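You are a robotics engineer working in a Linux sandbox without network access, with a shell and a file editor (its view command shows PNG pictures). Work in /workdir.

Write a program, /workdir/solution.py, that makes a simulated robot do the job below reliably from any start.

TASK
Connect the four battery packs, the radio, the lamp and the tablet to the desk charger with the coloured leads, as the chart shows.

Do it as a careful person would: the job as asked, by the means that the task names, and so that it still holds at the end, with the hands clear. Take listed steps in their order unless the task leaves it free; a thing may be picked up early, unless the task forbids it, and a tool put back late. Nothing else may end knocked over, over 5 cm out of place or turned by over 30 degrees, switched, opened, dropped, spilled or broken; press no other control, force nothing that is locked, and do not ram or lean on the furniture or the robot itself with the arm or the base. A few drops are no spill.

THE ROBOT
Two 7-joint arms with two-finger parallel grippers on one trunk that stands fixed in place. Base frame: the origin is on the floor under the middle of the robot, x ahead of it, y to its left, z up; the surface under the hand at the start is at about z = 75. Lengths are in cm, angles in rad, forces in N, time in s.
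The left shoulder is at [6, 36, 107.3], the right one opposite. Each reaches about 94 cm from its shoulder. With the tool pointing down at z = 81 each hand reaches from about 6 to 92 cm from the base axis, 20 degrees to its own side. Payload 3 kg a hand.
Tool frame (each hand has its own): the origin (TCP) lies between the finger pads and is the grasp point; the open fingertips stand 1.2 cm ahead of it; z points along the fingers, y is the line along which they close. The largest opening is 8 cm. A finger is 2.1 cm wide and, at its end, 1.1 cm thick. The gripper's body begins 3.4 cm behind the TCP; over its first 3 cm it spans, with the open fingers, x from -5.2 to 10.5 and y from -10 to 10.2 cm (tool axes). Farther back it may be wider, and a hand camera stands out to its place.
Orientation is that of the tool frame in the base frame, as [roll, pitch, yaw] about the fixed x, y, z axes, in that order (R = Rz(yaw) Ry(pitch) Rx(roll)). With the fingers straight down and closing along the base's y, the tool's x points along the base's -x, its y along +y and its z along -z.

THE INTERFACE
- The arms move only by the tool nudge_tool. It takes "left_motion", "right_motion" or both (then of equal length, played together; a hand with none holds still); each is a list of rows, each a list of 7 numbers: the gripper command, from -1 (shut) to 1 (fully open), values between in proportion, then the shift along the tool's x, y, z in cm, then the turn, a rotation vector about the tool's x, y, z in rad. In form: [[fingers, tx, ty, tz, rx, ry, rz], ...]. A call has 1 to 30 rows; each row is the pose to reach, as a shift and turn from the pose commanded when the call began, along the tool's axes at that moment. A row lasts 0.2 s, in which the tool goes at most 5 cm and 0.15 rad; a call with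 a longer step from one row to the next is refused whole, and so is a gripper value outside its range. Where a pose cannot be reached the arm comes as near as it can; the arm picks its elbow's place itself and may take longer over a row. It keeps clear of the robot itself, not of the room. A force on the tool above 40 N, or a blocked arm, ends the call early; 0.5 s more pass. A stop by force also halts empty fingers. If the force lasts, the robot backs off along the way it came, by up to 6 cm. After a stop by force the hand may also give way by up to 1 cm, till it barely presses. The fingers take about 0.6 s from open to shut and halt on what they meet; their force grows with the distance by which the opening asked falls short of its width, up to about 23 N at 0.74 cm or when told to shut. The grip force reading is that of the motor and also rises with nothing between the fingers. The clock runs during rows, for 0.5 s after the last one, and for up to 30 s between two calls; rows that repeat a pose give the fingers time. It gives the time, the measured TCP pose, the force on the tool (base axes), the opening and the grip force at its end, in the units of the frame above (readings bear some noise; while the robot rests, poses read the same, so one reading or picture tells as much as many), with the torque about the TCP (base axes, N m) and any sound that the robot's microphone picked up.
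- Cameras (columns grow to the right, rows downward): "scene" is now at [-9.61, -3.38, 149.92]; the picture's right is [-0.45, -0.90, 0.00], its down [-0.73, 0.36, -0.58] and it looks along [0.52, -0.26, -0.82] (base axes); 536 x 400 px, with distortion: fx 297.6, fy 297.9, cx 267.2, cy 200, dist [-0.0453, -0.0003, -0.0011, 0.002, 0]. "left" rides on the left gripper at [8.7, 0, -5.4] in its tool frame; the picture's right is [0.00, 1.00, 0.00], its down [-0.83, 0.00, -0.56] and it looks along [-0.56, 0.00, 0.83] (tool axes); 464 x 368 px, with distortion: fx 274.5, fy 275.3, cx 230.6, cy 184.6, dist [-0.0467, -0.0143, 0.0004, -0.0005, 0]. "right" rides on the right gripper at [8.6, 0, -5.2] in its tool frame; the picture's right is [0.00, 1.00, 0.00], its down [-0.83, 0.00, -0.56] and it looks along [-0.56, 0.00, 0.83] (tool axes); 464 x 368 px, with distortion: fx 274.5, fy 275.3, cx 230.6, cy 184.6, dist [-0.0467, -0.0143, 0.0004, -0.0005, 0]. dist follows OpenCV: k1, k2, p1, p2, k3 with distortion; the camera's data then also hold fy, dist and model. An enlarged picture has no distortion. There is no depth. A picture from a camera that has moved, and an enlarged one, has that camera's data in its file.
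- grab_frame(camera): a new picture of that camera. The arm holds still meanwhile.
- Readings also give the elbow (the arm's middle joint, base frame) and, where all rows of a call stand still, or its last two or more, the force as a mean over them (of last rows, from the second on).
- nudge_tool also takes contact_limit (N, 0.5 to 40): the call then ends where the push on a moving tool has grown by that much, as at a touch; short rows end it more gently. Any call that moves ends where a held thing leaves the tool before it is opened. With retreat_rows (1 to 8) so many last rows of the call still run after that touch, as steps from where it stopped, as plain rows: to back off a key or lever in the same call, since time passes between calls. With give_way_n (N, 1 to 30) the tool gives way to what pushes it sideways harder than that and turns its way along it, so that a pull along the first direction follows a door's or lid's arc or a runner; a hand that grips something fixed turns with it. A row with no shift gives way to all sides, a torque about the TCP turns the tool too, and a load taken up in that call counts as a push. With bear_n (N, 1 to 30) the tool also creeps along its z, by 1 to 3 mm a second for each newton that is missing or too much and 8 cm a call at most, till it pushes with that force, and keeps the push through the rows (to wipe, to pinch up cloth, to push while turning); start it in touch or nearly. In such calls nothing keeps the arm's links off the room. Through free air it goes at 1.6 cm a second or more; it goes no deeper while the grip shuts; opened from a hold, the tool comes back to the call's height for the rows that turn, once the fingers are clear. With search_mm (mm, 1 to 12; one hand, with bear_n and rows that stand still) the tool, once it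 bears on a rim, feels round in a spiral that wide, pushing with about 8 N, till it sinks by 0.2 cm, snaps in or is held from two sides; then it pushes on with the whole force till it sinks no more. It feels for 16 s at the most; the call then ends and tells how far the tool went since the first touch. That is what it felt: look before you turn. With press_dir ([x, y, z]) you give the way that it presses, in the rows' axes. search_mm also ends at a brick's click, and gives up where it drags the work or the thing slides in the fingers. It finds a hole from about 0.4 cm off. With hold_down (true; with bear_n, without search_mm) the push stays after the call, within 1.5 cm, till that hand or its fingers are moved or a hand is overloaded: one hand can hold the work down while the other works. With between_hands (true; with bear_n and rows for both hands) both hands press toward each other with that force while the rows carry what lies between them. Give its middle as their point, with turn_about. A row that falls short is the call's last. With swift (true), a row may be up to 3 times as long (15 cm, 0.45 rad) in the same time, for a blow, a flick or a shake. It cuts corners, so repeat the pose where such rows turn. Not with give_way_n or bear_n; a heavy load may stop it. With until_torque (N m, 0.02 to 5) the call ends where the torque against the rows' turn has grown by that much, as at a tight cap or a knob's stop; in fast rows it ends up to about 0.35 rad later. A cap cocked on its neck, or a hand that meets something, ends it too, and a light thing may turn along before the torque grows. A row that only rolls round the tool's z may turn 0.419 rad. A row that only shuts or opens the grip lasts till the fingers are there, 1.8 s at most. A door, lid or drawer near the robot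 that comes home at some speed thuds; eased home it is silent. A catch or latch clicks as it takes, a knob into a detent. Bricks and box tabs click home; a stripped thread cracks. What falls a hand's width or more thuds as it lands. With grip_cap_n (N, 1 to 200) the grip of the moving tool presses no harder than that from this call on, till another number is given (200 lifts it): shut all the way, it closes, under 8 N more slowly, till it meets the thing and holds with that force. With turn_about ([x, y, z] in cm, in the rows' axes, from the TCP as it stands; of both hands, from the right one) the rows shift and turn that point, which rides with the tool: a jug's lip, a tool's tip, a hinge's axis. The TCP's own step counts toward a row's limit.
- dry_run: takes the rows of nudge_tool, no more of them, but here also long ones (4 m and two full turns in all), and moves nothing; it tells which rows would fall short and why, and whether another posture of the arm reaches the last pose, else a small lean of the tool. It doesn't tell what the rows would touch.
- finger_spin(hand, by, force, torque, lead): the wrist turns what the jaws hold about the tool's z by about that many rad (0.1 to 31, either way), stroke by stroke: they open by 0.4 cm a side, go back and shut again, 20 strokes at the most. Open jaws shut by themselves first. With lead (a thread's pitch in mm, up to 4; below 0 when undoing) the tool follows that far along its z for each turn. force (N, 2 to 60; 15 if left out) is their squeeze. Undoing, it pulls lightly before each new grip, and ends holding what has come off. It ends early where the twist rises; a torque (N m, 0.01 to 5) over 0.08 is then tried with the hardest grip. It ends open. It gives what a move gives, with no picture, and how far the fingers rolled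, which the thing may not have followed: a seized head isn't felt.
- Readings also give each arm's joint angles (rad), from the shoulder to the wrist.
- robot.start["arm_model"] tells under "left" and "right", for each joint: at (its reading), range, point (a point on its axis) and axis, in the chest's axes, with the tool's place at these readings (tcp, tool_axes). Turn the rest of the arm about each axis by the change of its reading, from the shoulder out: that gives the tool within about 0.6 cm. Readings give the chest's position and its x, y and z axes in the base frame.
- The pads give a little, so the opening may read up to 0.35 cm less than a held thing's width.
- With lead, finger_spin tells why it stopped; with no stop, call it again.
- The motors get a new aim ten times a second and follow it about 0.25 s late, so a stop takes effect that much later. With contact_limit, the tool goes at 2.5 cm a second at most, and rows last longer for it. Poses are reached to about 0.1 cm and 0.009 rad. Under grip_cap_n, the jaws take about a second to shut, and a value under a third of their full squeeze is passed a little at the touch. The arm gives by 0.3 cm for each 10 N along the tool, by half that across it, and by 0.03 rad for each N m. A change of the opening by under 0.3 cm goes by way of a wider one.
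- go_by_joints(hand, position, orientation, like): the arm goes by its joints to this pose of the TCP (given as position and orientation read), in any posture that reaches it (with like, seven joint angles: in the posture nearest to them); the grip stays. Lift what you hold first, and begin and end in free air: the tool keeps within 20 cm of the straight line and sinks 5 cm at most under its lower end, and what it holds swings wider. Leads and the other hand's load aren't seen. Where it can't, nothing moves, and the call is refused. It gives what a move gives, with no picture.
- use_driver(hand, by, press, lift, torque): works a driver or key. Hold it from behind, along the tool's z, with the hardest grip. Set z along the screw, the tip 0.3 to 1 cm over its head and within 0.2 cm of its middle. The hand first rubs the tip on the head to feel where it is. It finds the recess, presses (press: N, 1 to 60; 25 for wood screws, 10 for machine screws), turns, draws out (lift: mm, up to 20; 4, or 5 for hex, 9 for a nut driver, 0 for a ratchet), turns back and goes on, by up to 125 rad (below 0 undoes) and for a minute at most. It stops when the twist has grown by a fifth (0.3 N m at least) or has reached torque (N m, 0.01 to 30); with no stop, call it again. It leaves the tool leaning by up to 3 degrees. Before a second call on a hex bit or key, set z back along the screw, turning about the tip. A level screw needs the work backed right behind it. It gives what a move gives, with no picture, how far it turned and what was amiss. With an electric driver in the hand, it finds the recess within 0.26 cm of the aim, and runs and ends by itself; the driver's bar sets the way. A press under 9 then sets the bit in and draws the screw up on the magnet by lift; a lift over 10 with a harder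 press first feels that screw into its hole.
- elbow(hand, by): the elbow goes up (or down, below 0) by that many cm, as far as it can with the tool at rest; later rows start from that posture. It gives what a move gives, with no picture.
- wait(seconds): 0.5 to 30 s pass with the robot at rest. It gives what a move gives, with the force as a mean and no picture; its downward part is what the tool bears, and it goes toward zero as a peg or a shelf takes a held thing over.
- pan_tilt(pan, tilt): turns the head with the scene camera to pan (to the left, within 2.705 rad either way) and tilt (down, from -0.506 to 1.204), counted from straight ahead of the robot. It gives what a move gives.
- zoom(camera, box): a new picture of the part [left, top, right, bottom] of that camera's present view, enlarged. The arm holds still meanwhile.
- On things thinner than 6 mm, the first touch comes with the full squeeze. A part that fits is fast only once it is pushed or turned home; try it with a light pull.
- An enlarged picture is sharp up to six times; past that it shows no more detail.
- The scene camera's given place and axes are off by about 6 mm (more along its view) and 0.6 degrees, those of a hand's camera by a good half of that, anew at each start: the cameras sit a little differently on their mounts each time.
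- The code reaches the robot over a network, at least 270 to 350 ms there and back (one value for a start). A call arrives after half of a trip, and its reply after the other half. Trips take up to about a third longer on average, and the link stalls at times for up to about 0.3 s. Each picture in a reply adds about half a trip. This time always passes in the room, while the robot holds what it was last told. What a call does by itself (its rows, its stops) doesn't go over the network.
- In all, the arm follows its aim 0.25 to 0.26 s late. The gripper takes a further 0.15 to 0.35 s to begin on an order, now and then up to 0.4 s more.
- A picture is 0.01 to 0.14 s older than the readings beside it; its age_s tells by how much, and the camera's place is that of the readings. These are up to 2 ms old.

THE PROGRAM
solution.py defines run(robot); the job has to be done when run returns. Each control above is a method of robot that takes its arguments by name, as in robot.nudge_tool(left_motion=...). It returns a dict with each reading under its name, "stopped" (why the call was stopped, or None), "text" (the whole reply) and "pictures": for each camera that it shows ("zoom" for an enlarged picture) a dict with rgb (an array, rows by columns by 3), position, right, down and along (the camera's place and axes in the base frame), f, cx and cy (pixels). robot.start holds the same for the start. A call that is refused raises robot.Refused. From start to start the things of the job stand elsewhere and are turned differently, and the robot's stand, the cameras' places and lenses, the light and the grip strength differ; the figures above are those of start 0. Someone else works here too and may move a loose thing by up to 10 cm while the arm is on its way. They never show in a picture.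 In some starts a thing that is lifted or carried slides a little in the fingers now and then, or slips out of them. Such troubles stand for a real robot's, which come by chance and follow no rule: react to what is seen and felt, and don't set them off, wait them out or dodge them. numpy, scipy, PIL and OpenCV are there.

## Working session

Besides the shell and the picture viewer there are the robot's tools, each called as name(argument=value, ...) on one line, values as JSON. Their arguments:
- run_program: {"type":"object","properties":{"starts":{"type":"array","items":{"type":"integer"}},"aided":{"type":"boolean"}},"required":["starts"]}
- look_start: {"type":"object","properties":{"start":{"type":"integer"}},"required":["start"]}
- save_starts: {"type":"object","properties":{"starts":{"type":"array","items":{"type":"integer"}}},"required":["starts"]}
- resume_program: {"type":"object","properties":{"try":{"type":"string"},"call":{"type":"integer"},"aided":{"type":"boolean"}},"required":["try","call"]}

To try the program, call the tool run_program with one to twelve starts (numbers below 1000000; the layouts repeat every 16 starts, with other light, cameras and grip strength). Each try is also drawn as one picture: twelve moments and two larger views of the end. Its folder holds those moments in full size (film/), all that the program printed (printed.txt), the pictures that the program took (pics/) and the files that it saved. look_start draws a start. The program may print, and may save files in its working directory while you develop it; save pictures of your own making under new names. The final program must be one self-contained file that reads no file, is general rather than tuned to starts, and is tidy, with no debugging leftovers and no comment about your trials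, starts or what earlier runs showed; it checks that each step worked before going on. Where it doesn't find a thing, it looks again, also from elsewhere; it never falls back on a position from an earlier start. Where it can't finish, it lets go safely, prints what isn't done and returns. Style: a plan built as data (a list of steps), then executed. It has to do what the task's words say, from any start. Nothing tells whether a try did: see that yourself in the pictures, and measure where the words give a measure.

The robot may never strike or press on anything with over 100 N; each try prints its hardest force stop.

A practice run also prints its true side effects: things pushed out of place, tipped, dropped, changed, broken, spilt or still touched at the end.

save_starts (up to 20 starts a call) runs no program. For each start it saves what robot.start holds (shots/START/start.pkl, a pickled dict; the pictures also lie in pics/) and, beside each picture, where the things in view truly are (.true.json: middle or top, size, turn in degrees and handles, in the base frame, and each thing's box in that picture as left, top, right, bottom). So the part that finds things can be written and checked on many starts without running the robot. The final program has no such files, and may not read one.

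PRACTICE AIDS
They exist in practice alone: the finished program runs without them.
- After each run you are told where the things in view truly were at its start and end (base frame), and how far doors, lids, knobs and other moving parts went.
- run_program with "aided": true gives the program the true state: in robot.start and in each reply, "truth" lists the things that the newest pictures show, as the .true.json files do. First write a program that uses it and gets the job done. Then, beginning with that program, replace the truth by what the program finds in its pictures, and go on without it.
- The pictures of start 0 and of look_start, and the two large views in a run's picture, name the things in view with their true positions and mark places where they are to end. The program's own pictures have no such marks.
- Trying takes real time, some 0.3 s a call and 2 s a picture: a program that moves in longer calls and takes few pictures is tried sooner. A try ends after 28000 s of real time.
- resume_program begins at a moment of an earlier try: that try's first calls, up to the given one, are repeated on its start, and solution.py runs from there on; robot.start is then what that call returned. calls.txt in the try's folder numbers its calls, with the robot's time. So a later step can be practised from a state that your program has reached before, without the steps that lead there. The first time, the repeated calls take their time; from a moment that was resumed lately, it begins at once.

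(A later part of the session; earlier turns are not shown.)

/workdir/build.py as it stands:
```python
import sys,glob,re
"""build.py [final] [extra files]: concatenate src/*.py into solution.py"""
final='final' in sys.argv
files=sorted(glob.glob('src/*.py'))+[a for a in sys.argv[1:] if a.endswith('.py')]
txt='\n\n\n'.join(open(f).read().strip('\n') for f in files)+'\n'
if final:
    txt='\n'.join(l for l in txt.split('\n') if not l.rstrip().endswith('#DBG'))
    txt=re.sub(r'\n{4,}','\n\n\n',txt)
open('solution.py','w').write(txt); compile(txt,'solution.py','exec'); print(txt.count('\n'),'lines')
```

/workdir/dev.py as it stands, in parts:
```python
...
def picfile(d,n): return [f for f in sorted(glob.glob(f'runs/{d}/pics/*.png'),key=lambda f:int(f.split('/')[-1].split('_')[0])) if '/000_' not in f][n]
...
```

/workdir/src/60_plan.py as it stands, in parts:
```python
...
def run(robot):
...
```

```bash
cd /workdir && cat src/50_job.py src/60_plan.py
```

```text
# ---------------------------------------------------------------- the work

# where the sockets are looked at from: place along the row from the packs' middle, yaw, pitch, roll
STATIONS = ((0, 0, -0.1, 0), (-2, 0.5, 0.4, -0.25), (-10, -0.6, 0.1, 0.2), (-20, 0, 0.45, 0), (-23, 0.7, 0.1, -0.2),
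            (-30, -0.7, 0.1, 0.25), (-38, 0.3, 0.3, 0.2), (-50, -0.1, 0.4, 0.15), (-52, -0.6, 0.1, 0), (-54, -0.3, 0.2, 0.25))
MORE_STATIONS = ((-54, -0.2, 0.45, 0.25), (-46, 0, 0.2, 0.1), (-36, -0.2, 0.45, 0), (-26, 0.2, 0.3, 0),
                 (-16, -0.2, 0.3, 0), (-4, 0, 0.45, 0), (1, 0.2, 0.3, -0.1))
OVERVIEWS = ((42, -15, 112), (50, 0, 114), (36, 0, 110), (55, -15, 116))
CARRY_HEIGHT, TOW_PULL, TRIES = 8.0, 14.0, 7


class Blocked(Trouble):
    """No grasp reaches the plug where it lies."""


def within_reach(position, rotation):
    """The pose, drawn toward the shoulder if the arm would be stretched."""
    toward = (SHOULDER - position) * (1, 1, 0)
    return position + toward / np.linalg.norm(toward) * 1.2 * max(0, 2.5 - spare_reach(position, rotation)), rotation


class Worker:
    """Does the steps of the plan with the right hand."""

    def __init__(self, robot):
        self.robot, self.hand = robot, Hand(robot, "right")
        self.desk = self.tint = self.held = None
        self.colour_of, self.partner, self.lying = {}, {}, {}
        self.misses = 0

    # ---- getting to know the desk

    def make_room(self):
        """Takes the left hand out of the way."""
        left = Hand(self.robot, "left")
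        left.move((np.array([38, left.position[1], 110]), attitude()), [30, 48, 108], step=4)

    def survey(self):
        """Finds the sockets and reads the chart."""
        for place in OVERVIEWS:
            self.hand.move((place, attitude()))
            packs = find_packs(self.hand.picture())
            if packs is not None and self.find_sockets(packs):
                return self.read_chart()
        raise Trouble("the sockets weren't found")

    def find_sockets(self, packs):
        hand, views = self.hand, []
        face, middle, height = packs + SOCKET_HEIGHT * UP
        hand.move(([face - 14, middle - 4, height + 20], attitude(0, 0.2)))
        for stations in (STATIONS, MORE_STATIONS):
            for along, *angles in stations:
                target = np.array([face, middle + along, height])
                hand.move(within_reach(*pose_to_see(target - 1.4 * UP, 19, attitude(*angles))))
                views.append(hand.picture(target, 22))
            sockets, band = None, 2.0
            for _ in range(3):
                sightings = [s for view in views
                             for s in spot_sockets(view, face, (middle - 66, middle + 10), (height - band, height + band))]
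                groups = group_sightings(sightings) if sightings else []
                if len(groups) < 6:
                    break
                hand.mount, places = calibrate(groups, hand.mount)
                face, _, height = np.median(places, 0)
                sockets = name_sockets(groups, places) if band < 2 else None
                if sockets:
                    self.desk = Desk(sockets)
                    log("DESK", hand.mount, self.desk.face, self.desk.top, places.T); keep("desk", (hand.mount, sockets))  #DBG
                    return True
                band = 1.0
        hand.shift(15 * UP)
        return False

    def read_chart(self):
        middle = self.desk.sockets["port A"] + (18, -2, 15)
        for back, aside, pitch in ((30, 0, 0.5), (26, 3, 0.45), (34, -3, 0.55), (24, -2, 0.35), (36, 2, 0.4)):
            self.travel(middle + (-back, aside, 22), attitude(0, pitch), opening=8)
            chart = read_chart(self.hand.picture(middle, 42), middle)
            log("CHART", chart)  #DBG
            if chart:
                for colour, (port, device) in chart.items():
                    self.colour_of.update({port: colour, device: colour})
                    self.partner.update({port: device, device: port})
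                    self.desk.expect_loop(colour, (port, device))
                return
        raise Trouble("the chart couldn't be read")

    # ---- moving and looking

    def travel(self, position, rotation, height=CARRY_HEIGHT, step=3.0, **options):
        """Up, across and down again, clear of the devices and the wall; true if the hand got there."""
        hand, desk = self.hand, self.desk
        start, axes = hand.aim
        for z in desk.top + height + np.arange(0, 19, 3):
            ends = [(np.array([*at[:2], max(at[2], z)]), turned) for at, turned in ((start, axes), (position, rotation))]
            across = [desk.off_the_wall(*pose) for pose in ends[:1] + poses_along(ends[0], ends[1:], step - 0.5)]
            if desk.room(*map(np.array, zip(*across)), np.full(len(across), hand.width)).min() > 0.8:
                break
        return hand.move(*across, (position, rotation), step=step, **options)

    def look(self, target=None, span=None, ignore_plugged=True):
        """A picture with its colours sorted."""
        view, desk = self.hand.picture(target, span), self.desk
        if ignore_plugged:
            view.hidden += [plug.corners(0.2) for plug in desk.plugged.values()]
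        table = desk.table[::5, ::5]
        if self.tint is None:
            shade, seen = view.sample(table)
            self.tint = np.median(shade[seen], 0)
            log("TINT", self.tint); keep("tint", self.tint)  #DBG
        return view.sort_colours(self.tint, table)

    def look_down(self, place, height, span=None):
        """A picture of the table around a place, from nearly straight above."""
        desk, rotation = self.desk, attitude(0, -0.25)
        eye = np.array([min(place[0] - 0.2 * height, desk.face - 12), place[1], desk.top + height])
        self.travel(*desk.off_the_wall(*within_reach(eye - rotation @ CAMERA_IN_TOOL, rotation)), opening=8)
        view = self.look(place if span else None, span)
        desk.note_leads(view)
        return view

    def loose(self, colour):
        """The sockets that still wait for a plug of this colour."""
        return [s for s, its in self.colour_of.items() if its == colour and s not in self.desk.plugged]

    def note_plugs(self, colour, spotted):
        """Keeps where the loose plugs of a lead lie; gives the sockets whose plugs were among the spotted."""
        sockets = self.loose(colour)
        plugs = best_plugs(spotted, [PLUG_FOR[socket] for socket in sockets])

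        def strayed(order):
            return sum(np.linalg.norm(plug.middle - self.lying[socket].middle)
                       for socket, plug in zip(sockets, order) if plug and socket in self.lying)

        if PLUG_FOR[sockets[0]] == "round":
            plugs = min(itertools.permutations(plugs), key=strayed)
        found = {socket: plug for socket, plug in zip(sockets, plugs) if plug}
        self.lying.update(found)
        log("  found", found)  #DBG
        return list(found)

    def scan(self, colours, closer=False):
        """Looks over the whole table for the loose plugs of these leads."""
        desk = self.desk
        height, rows, count = (24, (-8, -20), 4) if closer else (30, (-13,), 3)
        places = grid(desk.face + np.array(rows), np.linspace(desk.wall + 14, desk.edge - 14, count), desk.top).reshape(-1, 3)
        if abs(places[-1, 1] - self.hand.position[1]) < abs(places[0, 1] - self.hand.position[1]):
            places = places[::-1]
        spotted = {colour: [] for colour in colours}
        for place in places:
            view = self.look_down(place, height)
            for colour in colours:
                kinds = [PLUG_FOR[socket] for socket in self.loose(colour)]
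                spotted[colour] += spot_plugs(view, colour, kinds, desk.table[:, desk.around(place, 21)[1]])
        return [socket for colour in colours for socket in self.note_plugs(colour, spotted[colour])]

    def locate(self, socket):
        """The plug for this socket in a fresh picture from above, and that picture."""
        colour, desk = self.colour_of[socket], self.desk
        kinds = [PLUG_FOR[its] for its in self.loose(colour)]
        for closer in (None, False, True):
            if closer is not None and socket not in self.scan([colour], closer):
                continue
            for _ in range(2 if socket in self.lying else 0):
                place = self.lying[socket].middle
                view = self.look_down(place, 24, 26)
                if socket not in self.note_plugs(colour, spot_plugs(view, colour, kinds, desk.table[desk.around(place, 14)])):
                    break
                if np.linalg.norm(self.lying[socket].middle - place) < 5:
                    return self.lying[socket], view
        raise Trouble("the plug wasn't found")

    # ---- handling a plug

    def pick(self, socket):
        """Takes the plug for this socket from the table."""
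        hand, desk = self.hand, self.desk
        plug, above = self.locate(socket)
        whim = 0.4 * self.misses
        grasp = plan_grasp(desk, plug, socket, whim, self.misses)
        if grasp is None:
            raise Blocked("the plug lies out of the hand's reach")
        if not self.travel(grasp.position + 4.5 * UP, grasp.rotation, opening=grasp.opening):
            raise Trouble("the hand didn't get over the plug")
        plug = fit_plug(plug, [above, self.look(plug.middle, 9)], LEANING)
        grasp = plug.match > 0.6 and plan_grasp(desk, plug, socket, whim, self.misses)
        if not grasp:
            log("    second look", plug)  #DBG
            raise Trouble("the plug isn't where it was seen")
        hand.move((grasp.position + 4.5 * UP, grasp.rotation), grasp.position + 1.5 * UP, opening=grasp.opening, step=1.2, rest=2)
        hand.move(grasp.position - 0.5 * grasp.on_table * UP, step=0.2, contact_limit=2.5)
        log("    touch", round(hand.position[2] - grasp.position[2], 2), "off", hand.position - grasp.position)  #DBG
        if hand.position[2] > grasp.position[2] + 0.65:
            raise Trouble("something is under the fingers")
        self.close_on(plug, bool(hand.reply["stopped"]))
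        back = max(0, plug.point(plug.tip)[0] - (desk.face - 4))
        hand.move(hand.aim[0] + 1.3 * UP, hand.aim[0] + (-back, 0, 1.8), step=0.5, rest=0, contact_limit=6)

    def close_on(self, plug, touching):
        """Shuts the fingers on a plug, which lines itself up with them."""
        hand = self.hand
        if touching:
            hand.shift(0.08 * UP, rest=0)
        slant = abs(hand.rotation[2, 1])
        if slant > 0.05:
            narrower = plug.width + 0.3
            hand.shift(-UP * (hand.opening - narrower) / 2 * slant, opening=narrower, rest=3, contact_limit=6)
        hand.grip(0)
        if not -0.27 < hand.width - plug.width < 0.1:
            hand.grip(max(hand.width, plug.width) + 1)
            raise Trouble("the fingers don't hold the plug alone")
        held = plug.seen_from(hand.position, hand.rotation)
        along = held.axes[:, 0] * (1, 0, 1) / np.hypot(*held.axes[::2, 0])
        self.held = held.at(held.point(-1.4) * (1, 0, 1) + 1.4 * along, np.c_[along, LEFT, np.cross(along, LEFT)])

    def carry(self, position, rotation):
        """Brings the held plug there, gently enough to notice a cable that catches."""
        arrived = self.travel(position, rotation, step=2.0, contact_limit=5)
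        if self.hand.width < self.held.width - 0.4:
            raise Trouble("the plug slipped out")
        if not arrived:
            raise Trouble("the lead or the hand caught on something")

    def tow(self, other):
        """Draws the lead's other plug into the open by the held one."""
        desk, start = self.desk, other.middle
        side = 1 if start[1] < (desk.wall + desk.edge) / 2 else -1
        back = min(start[0] - (desk.face - 31), CABLE_LENGTH)
        across = np.sqrt((CABLE_LENGTH + 3 + TOW_PULL) ** 2 - back ** 2)
        goal = np.array([start[0] - back, np.clip(start[1] + side * across, desk.wall + 13, desk.edge), desk.top + CARRY_HEIGHT])
        self.carry(goal, attitude(0, 0.1))
        toward = (goal - start) * (1, 1, 0)
        distance = np.linalg.norm(toward)
        return other.at(other.front + toward / distance * max(0, distance - CABLE_LENGTH - 3), other.axes)

    def examine(self, socket):
        """Sees how the plug sits in the fingers, with the table behind it."""
        hand, desk = self.hand, self.desk
        place = np.array([desk.face - 13, desk.sockets[socket][1], desk.top + CARRY_HEIGHT])
        self.carry(*desk.off_the_wall(place, attitude(0, -0.1 + 0.25 * (self.held_pitch() < 0.1))))
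        expected = self.held.carried_by(hand.position, hand.rotation)
        seen = fit_plug(expected, [self.look(expected.middle, 6)], HELD)
        log("    held", expected, "->", seen, "by", expected.axes.T @ (seen.front - expected.front))  #DBG
        if seen.match < 0.6:
            raise Trouble("the plug isn't seen between the fingers")
        self.held = seen.seen_from(hand.position, hand.rotation)
        log("    patch", round(patch(self.held), 2), "lean", desk.way_in(self.held, socket))  #DBG
        if patch(self.held) < FIRM_PATCH or desk.way_in(self.held, socket) is None:
            raise Trouble("the plug needs a better grip")

    def held_pitch(self):
        """The hand's pitch at which the held plug is level."""
        return np.arctan2(self.held.axes[2, 0], -self.held.axes[0, 0])

    def push_in(self, socket):
        """Pushes the held plug into the socket; true if it snapped in, else it is drawn back."""
        hand, desk, held = self.hand, self.desk, self.held
        axes = level(*LEANS[desk.way_in(held, socket)])
        ready = held.hand_pose(desk.sockets[socket] - held.tip * axes[:, 0] - 0.9 * FORWARD, axes)
        hand.move(desk.off_the_wall(ready[0] + (-3, 0, 1), ready[1]), step=1.5, rest=0)
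        hand.move(ready, step=0.6, rest=2, contact_limit=5)
        hand.aim = hand.position, hand.rotation
        hand.move(ready, rest=2)
        hand.shift((held.tip + 1.8) * FORWARD, step=0.15, contact_limit=16)
        log("    pushed", hand.sounds, held.carried_by(hand.position, hand.rotation).front - desk.sockets[socket])  #DBG
        if "snap" not in " ".join(hand.sounds):
            hand.move(hand.aim[0], rest=1, bear_n=18, search_mm=3, press_dir=[float(v) for v in FORWARD @ hand.rotation])
            log("    searched", hand.sounds, held.carried_by(hand.position, hand.rotation).front - desk.sockets[socket])  #DBG
        if "snap" in " ".join(hand.sounds):
            return True
        hand.shift(-3 * FORWARD, step=0.4)
        return False

    def let_go(self, spare):
        """Opens the fingers a little and draws them off the plug."""
        hand = self.hand
        hand.grip(self.held.width + spare)
        self.held = None
        hand.move(hand.aim[0] - 2.2 * hand.aim[1][:, 2], step=0.5, rest=0)

    def put_down(self, socket):
        """Lays the held plug on a free part of the table."""
        hand, desk, held = self.hand, self.desk, self.held
        if hand.width > held.width - 0.4:
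            partner = desk.plugged.get(self.partner[socket])
            spot = desk.free_spot(held.colour, hand.position, partner.middle if partner else None)
            pitch = np.clip(self.held_pitch(), 0, 0.45)
            self.travel(spot + (tip_depth(pitch) + 3.5) * UP, attitude(0, pitch), step=2.0, contact_limit=5)
            hand.move([*hand.aim[0][:2], desk.top + tip_depth(pitch) - 0.3], step=0.3, contact_limit=2.5)
            hand.shift(0.1 * UP, rest=0)
        self.lying[socket] = held.carried_by(hand.position, hand.rotation)
        self.let_go(0.8)

    def unplug(self, socket):
        """Takes a plug out of its socket again."""
        hand, desk = self.hand, self.desk
        plug = desk.plugged.pop(socket)
        pitch = 0.55 if socket in DEVICES[4:] else 0.35
        held = plug.at(np.array([2.1, 0, -1.0]), np.eye(3)).seen_from(np.zeros(3), attitude(0, pitch))
        lean = desk.way_in(held, socket)
        position, rotation = held.hand_pose(plug.front, level(*LEANS[lean or 0]))
        self.travel(position - 3.5 * rotation[:, 2], rotation, opening=plug.width + 0.4)
        hand.move(position, step=0.25, contact_limit=4)
        hand.grip(0)
        self.held = held
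        hand.shift(-3 * FORWARD, step=0.3)

    # ---- the steps

    def plug_in(self, socket):
        """Brings the right plug to this socket and pushes it home."""
        desk, partner = self.desk, self.partner[socket]
        for _ in range(TRIES):
            log("STEP", socket, self.colour_of[socket], "misses", self.misses)  #DBG
            try:
                self.pick(socket)
                other = None if partner in desk.plugged else self.lying.get(partner)
                if other and awkward(plan_grasp(desk, left_lying(other, desk.sockets[socket]), partner)):
                    self.lying[partner] = self.tow(other)
                self.seat(socket)
                return
            except Blocked:
                log("TROUBLE blocked")  #DBG
                self.draw_out(socket)
            except Trouble as trouble:
                log("TROUBLE", trouble)  #DBG
                self.misses += self.held is None
                if self.held:
                    self.put_down(socket)
        raise Trouble("its plug wouldn't go in")

    def set_aside(self, socket):
        """Lays the plug for this socket in the open, away from the sockets that it lay under."""
        log("STEP aside", socket, self.colour_of[socket])  #DBG
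        for _ in range(3):
            try:
                self.pick(socket)
                return self.put_down(socket)
            except Trouble as trouble:
                log("TROUBLE", trouble)  #DBG
                self.misses += 1
        raise Trouble("its plug couldn't be set aside")

    def seat(self, socket):
        """Puts the held plug into the socket and lets go of it."""
        for _ in range(2):
            self.examine(socket)
            if self.push_in(socket):
                self.desk.plugged[socket] = self.held.at(self.desk.sockets[socket], np.eye(3))
                if not self.loose(self.held.colour):
                    self.desk.leads[self.held.colour] = self.desk.loops[self.held.colour].copy()
                self.misses = 0
                log("DONE", socket)  #DBG
                return self.let_go(0.3)
        raise Trouble("the plug didn't snap in")

    def draw_out(self, socket):
        """Tows a plug that the hand can't reach by the lead's other end."""
        partner = self.partner[socket]
        was_plugged = partner in self.desk.plugged
        try:
            self.unplug(partner) if was_plugged else self.pick(partner)
            self.lying[socket] = self.tow(self.lying[socket])
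            self.seat(partner)
        except Trouble as trouble:
            log("TROUBLE in draw_out", trouble)  #DBG
            if self.held:
                self.put_down(partner)

    def inspect(self):
        """Looks at every plug in its socket; one that isn't home counts as loose again."""
        desk = self.desk
        for group in (DEVICES[:4], PORTS[:4], PORTS[4:], DEVICES[4:6], DEVICES[6:]):
            sockets = [socket for socket in group if socket in desk.plugged]
            if not sockets:
                continue
            middle = np.mean([desk.plugged[socket].middle for socket in sockets], 0)
            rotation = attitude(0, -0.25)
            self.travel(*desk.off_the_wall(*within_reach(middle + (-2.5, 0, 13), rotation)), opening=8)
            view = self.look(middle, 18, ignore_plugged=False)
            for socket in sockets:
                seen = fit_plug(desk.plugged[socket], [view], SEATED)
                log("CHECK", socket, seen, seen.front - desk.sockets[socket])  #DBG

    def withdraw(self):
        """Takes the hand away from the work, empty."""
        if self.held:
            self.put_down(next(s for s in self.loose(self.held.colour) if PLUG_FOR[s] == self.held.kind))
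        if self.desk:
            self.travel(self.desk.sockets["port A"] + (-20, 0, 26), attitude(), height=16, opening=8)
# ---------------------------------------------------------------- the plan

Step = namedtuple("Step", "action socket", defaults=(None,))


def order_ends(worker, colour):
    """The lead's two sockets in the order that disturbs its other end least; round plugs may swap sockets."""
    desk, lying = worker.desk, worker.lying
    sockets = worker.loose(colour)
    if not all(socket in lying for socket in sockets):
        return sorted(sockets, key=lambda socket: socket not in lying)
    plugs = [lying[socket] for socket in sockets]
    options = []
    for pairing in (plugs, plugs[::-1]) if plugs[0].kind == "round" else (plugs,):
        for (first, plug), (second, other) in itertools.permutations(zip(sockets, pairing)):
            goal = desk.sockets[first]
            before, between, after = plug.middle[1] - other.middle[1], goal[1] - other.middle[1], goal[1] - desk.sockets[second][1]
            cost = 2 * (before * between < 0) + 0.7 * (between * after < 0) + max(0, abs(between) - 15) / 6
            cost += 3 * (before * between < 0 and between * after < 0)
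            cost += (abs(between) < 3) * (6 if other.middle[0] > desk.face - 8 else 1.5)
            grasps = plan_grasp(desk, plug, first), plan_grasp(desk, left_lying(other, goal), second)
            cost += (grasps[0].cost if grasps[0] else 50) + (5 if awkward(grasps[1]) else grasps[1].cost)
            options.append((cost, {first: plug, second: other}))
    log("ENDS", colour, [(round(float(c), 1), [(s, round(float(p.middle[1]), 1)) for s, p in o.items()]) for c, o in options])  #DBG
    best = min(options, key=lambda option: option[0])[1]
    lying.update(best)
    return list(best)


def under_sockets(worker, earlier, later):
    """The sockets of the later lead whose plugs lie where the earlier lead's plugs will stick out."""
    desk = worker.desk
    return [socket for socket in worker.loose(later) if socket in worker.lying
            and worker.lying[socket].middle[0] > desk.face - 7
            and any(abs(desk.sockets[its][1] - worker.lying[socket].middle[1]) < 2.6 for its in worker.loose(earlier))]


def hindrance(worker, earlier, later):
    """How much harder the work gets if one lead is connected before the other."""
    desk = worker.desk
    loop = desk.loop(worker.loose(earlier))[:, :2]
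    cost = 5.0 * len(under_sockets(worker, earlier, later))
    for plug in filter(None, map(worker.lying.get, worker.loose(later))):
        cost += 2.5 * np.clip(3.5 - np.linalg.norm(loop - plug.middle[:2], axis=1).min(), 0, 2) / 2
        cost += 0.5 * (hull_distance(plug.middle[None, :2], loop)[0] < 0)
    for plug in filter(None, map(worker.lying.get, worker.loose(earlier))):
        zone = plug.front + grid(np.linspace(-3, 0.5, 15), np.linspace(-1.8, 1.8, 19), 0) @ plug.axes.T
        cost += 25 * desk.look_up(desk.leads[later], zone).mean()
    return cost


def plan_leads(worker):
    """A step for each socket: lead by lead, so that the finished ones are least in the way."""
    ends = {colour: order_ends(worker, colour) for colour in COLOURS}
    costs = {pair: hindrance(worker, *pair) for pair in itertools.permutations(COLOURS, 2)}
    order = min(itertools.permutations(COLOURS), key=lambda order: sum(map(costs.get, itertools.combinations(order, 2))))
    log("ORDER", order, {p: round(float(costs[p]), 1) for p in itertools.combinations(order, 2) if costs[p] > 0.3})  #DBG
    plan = []
    for number, colour in enumerate(order):
        in_the_way = [Step(Worker.set_aside, socket) for later in order[number + 1:] for socket in under_sockets(worker, colour, later)]
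        plan += [step for step in in_the_way if step not in plan] + [Step(Worker.plug_in, socket) for socket in ends[colour]]
    log("PLAN", [(s.action.__name__[:3], s.socket) for s in plan])  #DBG
    return plan


def execute(worker, plan):
    for step in plan:
        if step.socket in worker.desk.plugged:
            continue
        try:
            step.action(worker, *filter(None, [step.socket]))
        except Trouble as trouble:
            print(f"{step.socket or step.action.__name__}: {trouble}")
            log("GAVE UP", step, trouble)  #DBG


def run(robot):
    worker = Worker(robot)
    try:
        worker.make_room()
        worker.survey()
        if len(worker.scan(COLOURS)) < len(PLUG_FOR):
            worker.scan(COLOURS, closer=True)
        plan = plan_leads(worker) + [Step(Worker.inspect)]
        for _ in range(2):
            execute(worker, plan)
            if len(worker.desk.plugged) == len(PLUG_FOR):
                break
    except (Trouble, robot.Refused) as trouble:
        print("Stopped:", trouble)
        log(traceback.format_exc())  #DBG
    worker.withdraw()
    missing = [socket for socket in PLUG_FOR if not worker.desk or socket not in worker.desk.plugged]
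    print("Not connected: " + ", ".join(missing) if missing else "All leads are connected.")
    log("END", missing)  #DBG
```

```bash
cd /workdir && python build.py
```

```text
1357 lines
```

run_program(starts=[0,2,5,7])

```text
start 0: the program ran to its end; ended at 1085 s after 392 calls; force stops 3, the hardest at 40 N; side effects: none; picture: runs/016_start0/film.png
truly, at the start (base frame, cm): yellow charging lead middle [34.5, 1.0, 75.2]; yellow barrel plug middle [46.7, 2.2, 75.5], turned -95.0 degrees; yellow barrel plug middle [46.3, -2.6, 75.5], turned -95.0 degrees; black charging lead middle [41.4, -8.7, 75.2]; black barrel plug middle [52.7, -3.7, 75.5], turned -77.0 degrees; black barrel plug middle [53.8, -8.4, 75.5], turned -77.0 degrees; red charging lead middle [37.9, -17.7, 75.2]; red barrel plug middle [49.4, -13.0, 75.5], turned -79.0 degrees; red barrel plug middle [50.1, -17.8, 75.5], turned -80.0 degrees; blue charging lead middle [32.5, -24.7, 75.3]; blue barrel plug middle [44.0, -26.0, 75.5], turned -111.0 degrees; blue barrel plug middle [44.0, -30.7, 75.5], turned -111.0 degrees; green charging lead middle [41.9, -33.6, 75.2]; green flat plug middle [54.1, -35.8, 75.4], turned -111.0 degrees; green small plug middle [52.2, -40.2, 75.4], turned -112.0 degrees; orange charging lead middle [33.3, -44.0, 75.2]
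truly, at the end (base frame, cm): yellow charging lead middle [45.0, -13.2, 76.6]; yellow barrel plug middle [55.3, -20.3, 78.6], turned -90.0 degrees; yellow barrel plug middle [55.3, -6.5, 78.5], turned -90.0 degrees; black charging lead middle [44.1, -6.2, 76.3]; black barrel plug middle [55.3, 0.3, 78.5], turned -90.0 degrees; black barrel plug middle [55.3, -14.5, 78.5], turned -90.0 degrees; red charging lead middle [44.5, -13.6, 76.6]; red barrel plug middle [55.3, -3.1, 78.6], turned -90.0 degrees; red barrel plug middle [55.3, -23.2, 78.6], turned -90.0 degrees; blue charging lead middle [45.4, -7.6, 77.8]; blue barrel plug middle [55.3, -17.4, 78.6], turned -88.0 degrees; blue barrel plug middle [55.3, 3.7, 78.6], turned -90.0 degrees; green charging lead middle [46.2, -45.8, 76.2]; green flat plug middle [55.2, -33.0, 78.6], turned -85.0 degrees; green small plug middle [55.1, -60.5, 78.6], turned -95.0 degrees; orange charging lead middle [45.1, -39.3, 76.6]
All leads are connected.

start 2: the program ran to its end; ended at 90 s after 35 calls; force stops 0; side effects: none; picture: runs/016_start2/film.png
truly, at the start (base frame, cm): yellow charging lead middle [48.9, 5.9, 75.2]; yellow barrel plug middle [60.7, 9.4, 75.5], turned -85.0 degrees; yellow barrel plug middle [61.1, 4.6, 75.5], turned -85.0 degrees; black charging lead middle [56.6, 0.9, 75.2]; black barrel plug middle [69.1, 2.8, 75.5], turned -106.0 degrees; black barrel plug middle [67.8, -1.9, 75.5], turned -106.0 degrees; red charging lead middle [57.1, -18.4, 75.2]; red barrel plug middle [66.8, -10.9, 75.5], turned -64.0 degrees; red barrel plug middle [69.0, -15.2, 75.5], turned -64.0 degrees; blue charging lead middle [56.5, -33.5, 75.6]; blue barrel plug middle [66.7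, -26.7, 75.5], turned -72.0 degrees; blue barrel plug middle [68.2, -31.3, 75.5], turned -72.0 degrees; green charging lead middle [50.0, -29.6, 75.2]; green flat plug middle [61.7, -33.3, 75.4], turned -118.0 degrees; green small plug middle [59.3, -37.4, 75.4], turned -118.0 degrees; orange charging lead middle [45.2, -42.3, 75.2]
truly, at the end (base frame, cm): yellow charging lead middle [48.9, 5.9, 75.2]; yellow barrel plug middle [60.7, 9.4, 75.5], turned -85.0 degrees; yellow barrel plug middle [61.1, 4.6, 75.5], turned -85.0 degrees; black charging lead middle [56.6, 0.9, 75.2]; black barrel plug middle [69.1, 2.8, 75.5], turned -106.0 degrees; black barrel plug middle [67.8, -1.9, 75.5], turned -106.0 degrees; red charging lead middle [57.1, -18.4, 75.2]; red barrel plug middle [66.8, -10.9, 75.5], turned -64.0 degrees; red barrel plug middle [69.0, -15.2, 75.5], turned -64.0 degrees; blue charging lead middle [56.5, -33.5, 75.6]; blue barrel plug middle [66.7, -26.7, 75.5], turned -72.0 degrees; blue barrel plug middle [68.2, -31.3, 75.5], turned -72.0 degrees; green charging lead middle [50.0, -29.6, 75.2]; green flat plug middle [61.7, -33.3, 75.4], turned -118.0 degrees; green small plug middle [59.3, -37.4, 75.4], turned -118.0 degrees; orange charging lead middle [45.2, -42.3, 75.2]
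Stopped: the chart couldn't be read
Not connected: port 1, port 2, port 3, port 4, pack 1, pack 2, pack 3, pack 4, port A, port B, port C, radio, lamp, tablet

start 5: the program ran to its end; ended at 2999 s after 1129 calls; force stops 0; side effects: none; picture: runs/016_start5/film.png
truly, at the start (base frame, cm): yellow charging lead middle [33.9, -7.7, 75.2]; yellow barrel plug middle [46.2, -8.1, 75.6], turned -106.0 degrees; yellow barrel plug middle [45.0, -13.0, 75.6], turned -99.0 degrees; black charging lead middle [47.1, -8.5, 75.2]; black barrel plug middle [58.5, -3.6, 75.5], turned -78.0 degrees; black barrel plug middle [59.4, -8.3, 75.5], turned -78.0 degrees; red charging lead middle [45.7, -16.5, 75.2]; red barrel plug middle [57.7, -13.8, 75.5], turned -89.0 degrees; red barrel plug middle [57.8, -18.6, 75.5], turned -89.0 degrees; blue charging lead middle [40.7, -25.0, 75.2]; blue barrel plug middle [52.4, -28.8, 75.5], turned -120.0 degrees; blue barrel plug middle [50.0, -33.0, 75.5], turned -120.0 degrees; green charging lead middle [41.6, -48.5, 75.2]; green flat plug middle [52.2, -42.2, 75.4], turned -70.0 degrees; green small plug middle [53.7, -46.7, 75.4], turned -70.0 degrees; orange charging lead middle [46.1, -56.1, 75.2]
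truly, at the end (base frame, cm): yellow charging lead middle [50.1, -18.6, 76.6]; yellow barrel plug middle [60.3, -25.3, 78.6], turned -89.0 degrees; yellow barrel plug middle [60.3, -11.5, 78.6], turned -90.0 degrees; black charging lead middle [49.2, -10.4, 76.3]; black barrel plug middle [60.3, -4.7, 78.6], turned -90.0 degrees; black barrel plug middle [60.3, -19.4, 78.5], turned -92.0 degrees; red charging lead middle [51.0, -18.1, 76.8]; red barrel plug middle [60.3, -8.1, 78.6], turned -90.0 degrees; red barrel plug middle [60.3, -28.2, 78.6], turned -90.0 degrees; blue charging lead middle [51.4, -11.9, 77.1]; blue barrel plug middle [60.3, -22.4, 78.6], turned -90.0 degrees; blue barrel plug middle [60.3, -1.3, 78.5], turned -90.0 degrees; green charging lead middle [46.4, -46.3, 76.1]; green flat plug middle [60.3, -37.9, 78.6], turned -90.0 degrees; green small plug middle [51.5, -59.6, 75.7], turned -94.0 degrees; orange charging lead middle [47.1, -44.6, 76.1]
port 1: its plug couldn't be set aside
port B: its plug wouldn't go in
radio: its plug wouldn't go in
port C: its plug wouldn't go in
port B: its plug wouldn't go in
radio: its plug wouldn't go in
port C: its plug wouldn't go in
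tablet: its plug wouldn't go in
Not connected: port B, radio, tablet

start 7: the program ran to its end; ended at 87 s after 35 calls; force stops 0; side effects: none; picture: runs/016_start7/film.png
truly, at the start (base frame, cm): yellow charging lead middle [46.7, 17.2, 75.4]; yellow barrel plug middle [57.7, 23.3, 75.5], turned -69.0 degrees; yellow barrel plug middle [58.5, 18.6, 75.5], turned -75.0 degrees; black charging lead middle [45.7, 8.6, 75.4]; black barrel plug middle [57.7, 7.4, 75.5], turned -104.0 degrees; black barrel plug middle [56.7, 2.7, 75.5], turned -106.0 degrees; red charging lead middle [40.8, -5.6, 75.2]; red barrel plug middle [52.3, -2.3, 75.5], turned -84.0 degrees; red barrel plug middle [53.1, -4.8, 75.5], turned -80.0 degrees; blue charging lead middle [40.7, -11.0, 75.4]; blue barrel plug middle [53.1, -10.5, 75.5], turned -97.0 degrees; blue barrel plug middle [52.2, -15.1, 75.5], turned -101.0 degrees; green charging lead middle [41.9, -18.4, 75.2]; green flat plug middle [54.1, -20.4, 75.4], turned -110.0 degrees; green small plug middle [52.3, -24.8, 75.4], turned -110.0 degrees; orange charging lead middle [46.5, -28.3, 75.2]
truly, at the end (base frame, cm): yellow charging lead middle [46.7, 17.2, 75.4]; yellow barrel plug middle [57.7, 23.3, 75.5], turned -69.0 degrees; yellow barrel plug middle [58.5, 18.6, 75.5], turned -75.0 degrees; black charging lead middle [45.7, 8.6, 75.4]; black barrel plug middle [57.7, 7.4, 75.5], turned -104.0 degrees; black barrel plug middle [56.7, 2.7, 75.5], turned -106.0 degrees; red charging lead middle [40.8, -5.6, 75.2]; red barrel plug middle [52.3, -2.3, 75.5], turned -84.0 degrees; red barrel plug middle [53.1, -4.8, 75.5], turned -80.0 degrees; blue charging lead middle [40.7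, -11.0, 75.4]; blue barrel plug middle [53.1, -10.5, 75.5], turned -97.0 degrees; blue barrel plug middle [52.2, -15.1, 75.5], turned -101.0 degrees; green charging lead middle [41.9, -18.4, 75.2]; green flat plug middle [54.1, -20.4, 75.4], turned -110.0 degrees; green small plug middle [52.3, -24.8, 75.4], turned -110.0 degrees; orange charging lead middle [46.5, -28.3, 75.2]
Stopped: the chart couldn't be read
Not connected: port 1, port 2, port 3, port 4, pack 1, pack 2, pack 3, pack 4, port A, port B, port C, radio, lamp, tablet
```

```bash
cd /workdir && ls runs | tail -5 && for d in runs/016_*; do echo == $d; grep -E "^(DESK|CHART|ORDER|PLAN|STEP|DONE|TROUBLE|GAVE|CHECK|END |Trace)" $d/log.txt | cut -c1-160 | head -70; tail -5 $d/printed.txt; done
```

```text
015_start48
016_start0
016_start2
016_start5
016_start7
== runs/016_start0
DESK [-0.13  0.07 -0.98  0.01 -0.   -0.  ] 56.522885038238 75.00756181591024 [[ 56.52  56.52  56.53  56.52  56.53  56.53  56.53  56.52  56.51  56.51  56.51  56.
CHART {'red': ('port 4', 'pack 3'), 'orange': ('port A', 'lamp'), 'yellow': ('port 3', 'pack 4'), 'green': ('port C', 'tablet'), 'blue': ('port 2', 'pack 1'), '
ORDER ('black', 'red', 'yellow', 'orange', 'green', 'blue', 'purple') {('black', 'red'): 3.0, ('black', 'yellow'): 3.5, ('black', 'blue'): 0.5, ('red', 'yellow'
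PLAN [('plu', 'port 1'), ('plu', 'pack 2'), ('plu', 'port 4'), ('plu', 'pack 3'), ('plu', 'pack 4'), ('plu', 'port 3'), ('plu', 'lamp'), ('plu', 'port A'), ('pl
STEP port 1 black misses 0
TROUBLE the plug isn't seen between the fingers
STEP port 1 black misses 0
DONE port 1
STEP pack 2 black misses 0
DONE pack 2
STEP port 4 red misses 0
DONE port 4
STEP pack 3 red misses 0
TROUBLE something is under the fingers
STEP pack 3 red misses 1
TROUBLE the fingers don't hold the plug alone
STEP pack 3 red misses 2
DONE pack 3
STEP pack 4 yellow misses 0
DONE pack 4
STEP port 3 yellow misses 0
DONE port 3
STEP lamp orange misses 0
DONE lamp
STEP port A orange misses 0
DONE port A
STEP port C green misses 0
DONE port C
STEP tablet green misses 0
DONE tablet
STEP port 2 blue misses 0
DONE port 2
STEP pack 1 blue misses 0
DONE pack 1
STEP port B purple misses 0
DONE port B
STEP radio purple misses 0
DONE radio
CHECK pack 1 blue round [57.47  3.66 78.6 ] ypr [-0.03 -0.   -0.03] m0.65 [ 0.95 -0.06  0.03]
CHECK pack 2 black round [56.65  0.3  78.58] ypr [ 0.01  0.   -0.  ] m0.91 [ 0.13 -0.02 -0.  ]
CHECK pack 3 red round [56.47 -3.14 78.59] ypr [-0.02 -0.   -0.02] m0.90 [-0.05 -0.05 -0.01]
CHECK pack 4 yellow round [56.45 -6.52 78.6 ] ypr [-0.02 -0.   -0.01] m0.93 [-0.08 -0.04 -0.01]
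CHECK port 1 black round [ 56.5  -14.49  78.59] ypr [ 0.01 -0.    0.04] m0.87 [-0.03  0.01 -0.02]
CHECK port 2 blue round [ 56.54 -17.4   78.6 ] ypr [ 0.03 -0.    0.  ] m0.94 [ 0.02 -0.   -0.  ]
CHECK port 3 yellow round [ 56.52 -20.31  78.6 ] ypr [-0.01  0.   -0.01] m0.94 [-0.   -0.   -0.01]
CHECK port 4 red round [ 56.53 -23.23  78.6 ] ypr [-0.01  0.   -0.02] m0.91 [ 0.01 -0.03 -0.01]
CHECK port A orange flat [ 56.46 -27.05  78.6 ] ypr [-0.03 -0.    0.01] m0.94 [-0.06  0.06 -0.01]
CHECK port B purple flat [ 56.52 -30.    78.62] ypr [ 0. -0. -0.] m0.95 [ 0.01 -0.    0.01]
CHECK port C green flat [ 56.44 -32.96  78.62] ypr [ 0.07  0.   -0.01] m0.95 [-0.07 -0.07 -0.  ]
CHECK radio purple small [ 56.48 -41.67  78.56] ypr [ 0.01 -0.    0.01] m0.93 [-0.11  0.02 -0.01]
CHECK lamp orange small [ 56.54 -51.3   78.6 ] ypr [-0. -0. -0.] m0.96 [0.01 0.   0.  ]
CHECK tablet green small [ 56.45 -60.66  78.6 ] ypr [-0.08 -0.   -0.01] m0.95 [-0.07  0.05 -0.01]
END []
All leads are connected.
== runs/016_start2
DESK [ 0.18  0.08 -0.06 -0.    0.    0.  ] 71.47103456858864 75.02976327529856 [[ 71.46  71.47  71.48  71.48  71.47  71.46  71.47  71.47  71.47  71.47  71.47  7
CHART None
CHART None
CHART None
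CHART None
CHART None
Traceback (most recent call last):
END ['port 1', 'port 2', 'port 3', 'port 4', 'pack 1', 'pack 2', 'pack 3', 'pack 4', 'port A', 'port B', 'port C', 'radio', 'lamp', 'tablet']
Stopped: the chart couldn't be read
Not connected: port 1, port 2, port 3, port 4, pack 1, pack 2, pack 3, pack 4, port A, port B, port C, radio, lamp, tablet
== runs/016_start5
DESK [-0.07 -0.23 -0.58 -0.01 -0.01 -0.  ] 61.522395391591694 75.05182714734522 [[ 61.52  61.51  61.52  61.51  61.53  61.52  61.53  61.52  61.52  61.52  61.52  
CHART {'red': ('port 4', 'pack 3'), 'orange': ('port A', 'lamp'), 'yellow': ('port 3', 'pack 4'), 'green': ('port C', 'tablet'), 'blue': ('port 2', 'pack 1'), '
ORDER ('red', 'yellow', 'black', 'blue', 'purple', 'green', 'orange') {('red', 'yellow'): 2.5, ('red', 'black'): 9.0, ('red', 'blue'): 2.5, ('yellow', 'black'):
PLAN [('set', 'port 1'), ('plu', 'pack 3'), ('plu', 'port 4'), ('plu', 'pack 4'), ('plu', 'port 3'), ('plu', 'pack 2'), ('plu', 'port 1'), ('plu', 'port 2'), ('
STEP aside port 1 black
TROUBLE the plug isn't where it was seen
TROUBLE the plug isn't where it was seen
TROUBLE the plug isn't where it was seen
GAVE UP Step(action=<function Worker.set_aside at 0x7f5f165a7920>, socket='port 1') its plug couldn't be set aside
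STEP pack 3 red misses 3
DONE pack 3
STEP port 4 red misses 0
DONE port 4
STEP pack 4 yellow misses 0
DONE pack 4
STEP port 3 yellow misses 0
DONE port 3
STEP pack 2 black misses 0
DONE pack 2
STEP port 1 black misses 0
TROUBLE blocked
DONE pack 2
STEP port 1 black misses 0
DONE port 1
STEP port 2 blue misses 0
DONE port 2
STEP pack 1 blue misses 0
DONE pack 1
STEP port B purple misses 0
TROUBLE the fingers don't hold the plug alone
STEP port B purple misses 1
TROUBLE the fingers don't hold the plug alone
STEP port B purple misses 2
TROUBLE the fingers don't hold the plug alone
STEP port B purple misses 3
TROUBLE the fingers don't hold the plug alone
STEP port B purple misses 4
TROUBLE the fingers don't hold the plug alone
STEP port B purple misses 5
TROUBLE the fingers don't hold the plug alone
STEP port B purple misses 6
TROUBLE the fingers don't hold the plug alone
GAVE UP Step(action=<function Worker.plug_in at 0x7f5f165a7880>, socket='port B') its plug wouldn't go in
STEP radio purple misses 7
TROUBLE blocked
TROUBLE in draw_out the fingers don't hold the plug alone
STEP radio purple misses 7
TROUBLE blocked
TROUBLE in draw_out the fingers don't hold the plug alone
STEP radio purple misses 7
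TROUBLE blocked
TROUBLE in draw_out the fingers don't hold the plug alone
STEP radio purple misses 7
TROUBLE blocked
TROUBLE in draw_out the fingers don't hold the plug alone
STEP radio purple misses 7
TROUBLE blocked
TROUBLE in draw_out the plug isn't where it was seen
STEP radio purple misses 7
TROUBLE blocked
TROUBLE in draw_out the plug isn't where it was seen
STEP radio purple misses 7
TROUBLE blocked
TROUBLE in draw_out the plug isn't where it was seen
GAVE UP Step(action=<function Worker.plug_in at 0x7f5f165a7880>, socket='radio') its plug wouldn't go in
STEP port C green misses 7
TROUBLE the fingers don't hold the plug alone
STEP port C green misses 8
TROUBLE the plug needs a better grip
STEP port C green misses 8
port B: its plug wouldn't go in
radio: its plug wouldn't go in
port C: its plug wouldn't go in
tablet: its plug wouldn't go in
Not connected: port B, radio, tablet
== runs/016_start7
DESK [ 0.5   0.2  -0.56 -0.    0.    0.  ] 61.51774823329963 75.04609684600226 [[ 61.51  61.52  61.5   61.49  61.51  61.51  61.52  61.52  61.51  61.52  61.52  6
CHART None
CHART None
CHART None
CHART None
CHART None
Traceback (most recent call last):
END ['port 1', 'port 2', 'port 3', 'port 4', 'pack 1', 'pack 2', 'pack 3', 'pack 4', 'port A', 'port B', 'port C', 'radio', 'lamp', 'tablet']
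Stopped: the chart couldn't be read
Not connected: port 1, port 2, port 3, port 4, pack 1, pack 2, pack 3, pack 4, port A, port B, port C, radio, lamp, tablet
```

View /workdir/runs/016_start0/film.png

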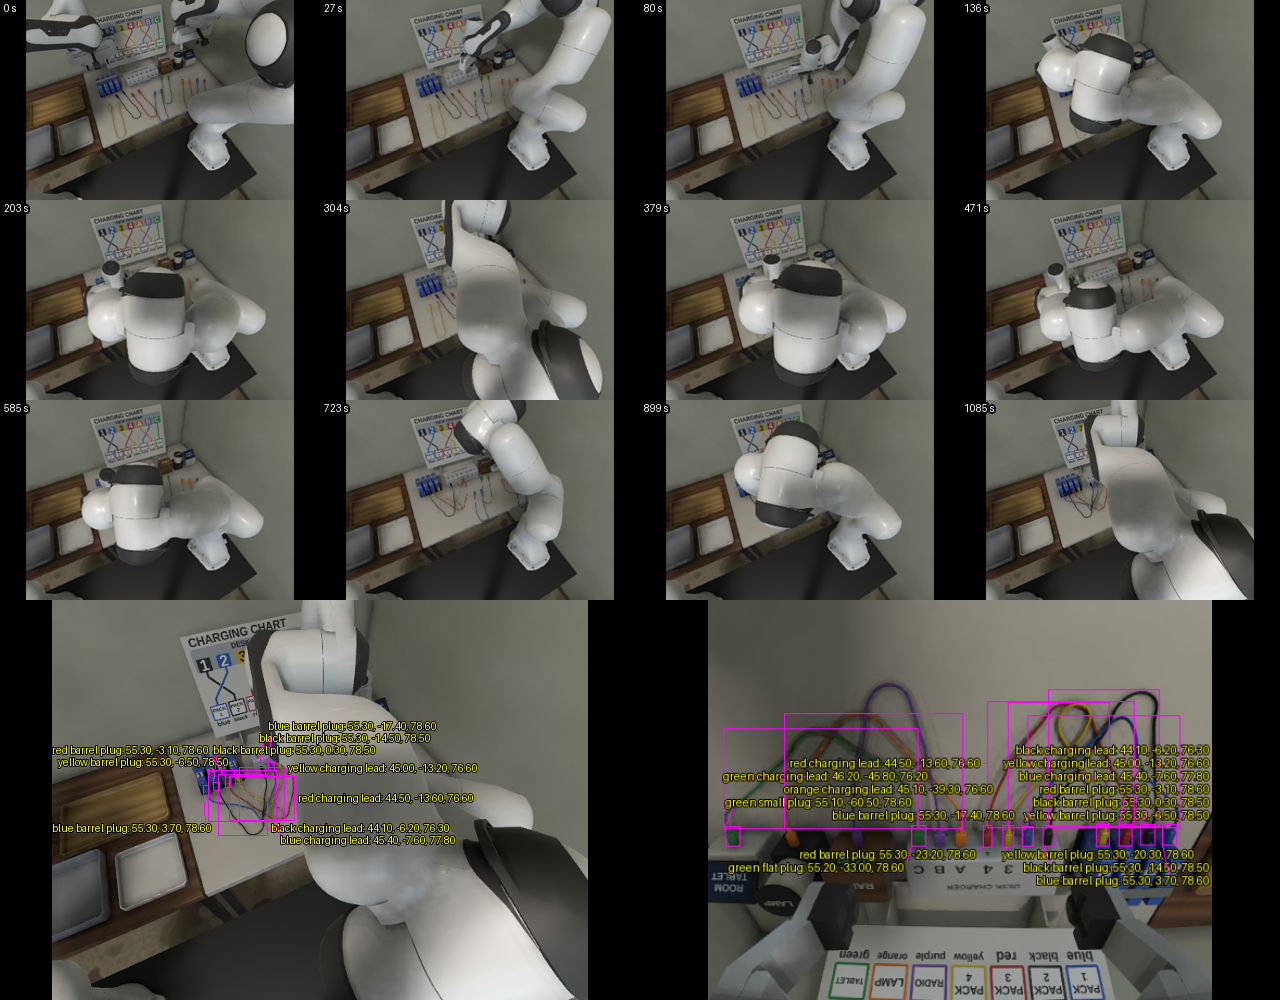

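```bash
cd /workdir && cat dev.py mont.py ed.py && grep -n "PIC\|CHART" runs/016_start2/log.txt | tail -12; ls runs/016_start2/pics | head -50; ls -la --time-style=full-iso runs/016_start*/log.txt runs/016_start*/film.png
```

```text
import glob,pickle,re,sys,json,time
for f in sorted(glob.glob('/workdir/src/*.py')): exec(compile(open(f).read(),f,'exec'))
np.set_printoptions(precision=3,suppress=True,linewidth=200)
def L(s,n,run='009'): return list(pickle.load(open(f'runs/{run}_start{s}/{n}.pkl','rb'))['pictures'].values())[0]
def rough(s): return [float(x) for x in re.search(r'ROUGH (\S+) (\S+)',open(f'runs/009_start{s}/printed.txt').read()).groups()]
S9=(0,2,5,7,8,10,13,14)
def draw(v,plugs,k=2,gain=1.5):
    im=cv2.resize(np.clip(v.rgb*gain,0,255).astype(np.uint8)[...,::-1],None,fx=k,fy=k,interpolation=cv2.INTER_CUBIC)
    for p in plugs:
        h=cv2.convexHull(((v.project(p.corners())+.5)*k-.5).round().astype(np.int32)); cv2.polylines(im,[h],True,(255,255,255),1)
        u=(v.project(p.point(1.5))*k).astype(int); cv2.putText(im,f'{p.kind[0]}{p.match:.2f}',(int(u[0])-20,int(u[1])+8),0,.45,(0,255,255),1)
    return im
def picfile(d,n): return [f for f in sorted(glob.glob(f'runs/{d}/pics/*.png'),key=lambda f:int(f.split('/')[-1].split('_')[0])) if '/000_' not in f][n]
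def V(d,n):
    p,m,h=pickle.load(open(f'runs/{d}/pics.pkl','rb'))[n]
    return View(dict(p,rgb=cv2.imread(picfile(d,n))[...,::-1]),m,h)
import sys,cv2,numpy as np
out,cols,sc=sys.argv[1],int(sys.argv[2]),float(sys.argv[3])
ims=[]
for f in sys.argv[4:]:
    im=cv2.imread(f); im=cv2.resize(im,None,fx=sc,fy=sc,interpolation=cv2.INTER_CUBIC if sc>1 else cv2.INTER_AREA)
    cv2.putText(im,f.split('/')[-1][:-4],(3,14),0,0.5,(0,255,255),1); ims.append(im)
H=max(i.shape[0] for i in ims);W=max(i.shape[1] for i in ims)
ims=[np.pad(i,((0,H-i.shape[0]),(0,W-i.shape[1]),(0,0))) for i in ims]
while len(ims)%cols: ims.append(np.zeros((H,W,3),np.uint8))
cv2.imwrite(out,np.vstack([np.hstack(ims[i:i+cols]) for i in range(0,len(ims),cols)]))
def sub(f,*pairs):
    f='/workdir/src/'+f; s=open(f).read()
    for a,b in zip(pairs[::2],pairs[1::2]):
        assert s.count(a)==1,(f,a,s.count(a)); s=s.replace(a,b)
    open(f,'w').write(s)
def between(f,a,b,new):
    f='/workdir/src/'+f; s=open(f).read(); assert s.count(a)==1,(a,s.count(a)); i=s.index(a); j=s.index(b,i+1) if b else len(s)
    open(f,'w').write(s[:i]+new+s[j:])
22:    PIC 9 find_sockets
24:    PIC 10 find_sockets
32:    PIC 11 read_chart
33:CHART None
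35:    PIC 12 read_chart
36:CHART None
38:    PIC 13 read_chart
39:CHART None
41:    PIC 14 read_chart
42:CHART None
44:    PIC 15 read_chart
45:CHART None
000_left.json
000_left.png
000_right.json
000_right.png
000_scene.json
000_scene.png
004_right.json
004_right.png
008_zoom.json
008_zoom.png
011_zoom.json
011_zoom.png
013_zoom.json
013_zoom.png
016_zoom.json
016_zoom.png
018_zoom.json
018_zoom.png
021_zoom.json
021_zoom.png
023_zoom.json
023_zoom.png
026_zoom.json
026_zoom.png
028_zoom.json
028_zoom.png
031_zoom.json
031_zoom.png
034_zoom.json
034_zoom.png
036_zoom.json
036_zoom.png
039_zoom.json
039_zoom.png
041_zoom.json
041_zoom.png
044_zoom.json
044_zoom.png
-rw-r--r-- 1 agent agent 1261581 1970-01-01 00:00:00.000000000 +0000 runs/016_start0/film.png
-rw-r--r-- 1 agent agent   86718 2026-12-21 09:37:57.089209109 +0000 runs/016_start0/log.txt
-rw-r--r-- 1 agent agent 1288924 1970-01-01 00:00:00.000000000 +0000 runs/016_start2/film.png
-rw-r--r-- 1 agent agent    4547 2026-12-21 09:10:12.782522161 +0000 runs/016_start2/log.txt
-rw-r--r-- 1 agent agent 1207184 1970-01-01 00:00:00.000000000 +0000 runs/016_start5/film.png
-rw-r--r-- 1 agent agent  275864 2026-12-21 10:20:37.866636056 +0000 runs/016_start5/log.txt
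-rw-r--r-- 1 agent agent 1214328 1970-01-01 00:00:00.000000000 +0000 runs/016_start7/film.png
-rw-r--r-- 1 agent agent    4527 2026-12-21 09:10:06.058521929 +0000 runs/016_start7/log.txt
```

```bash
cd /workdir && python - <<'E'
from dev import *
import subprocess
fs=[picfile('016_start2',n) for n in (11,12,13)]+[picfile('016_start7',n) for n in (11,12,13)]+[picfile('016_start0',11),picfile('016_start5',11)]
subprocess.run(['python','mont.py','m.png','3','1']+fs)
E
```

```text
(no output)
```

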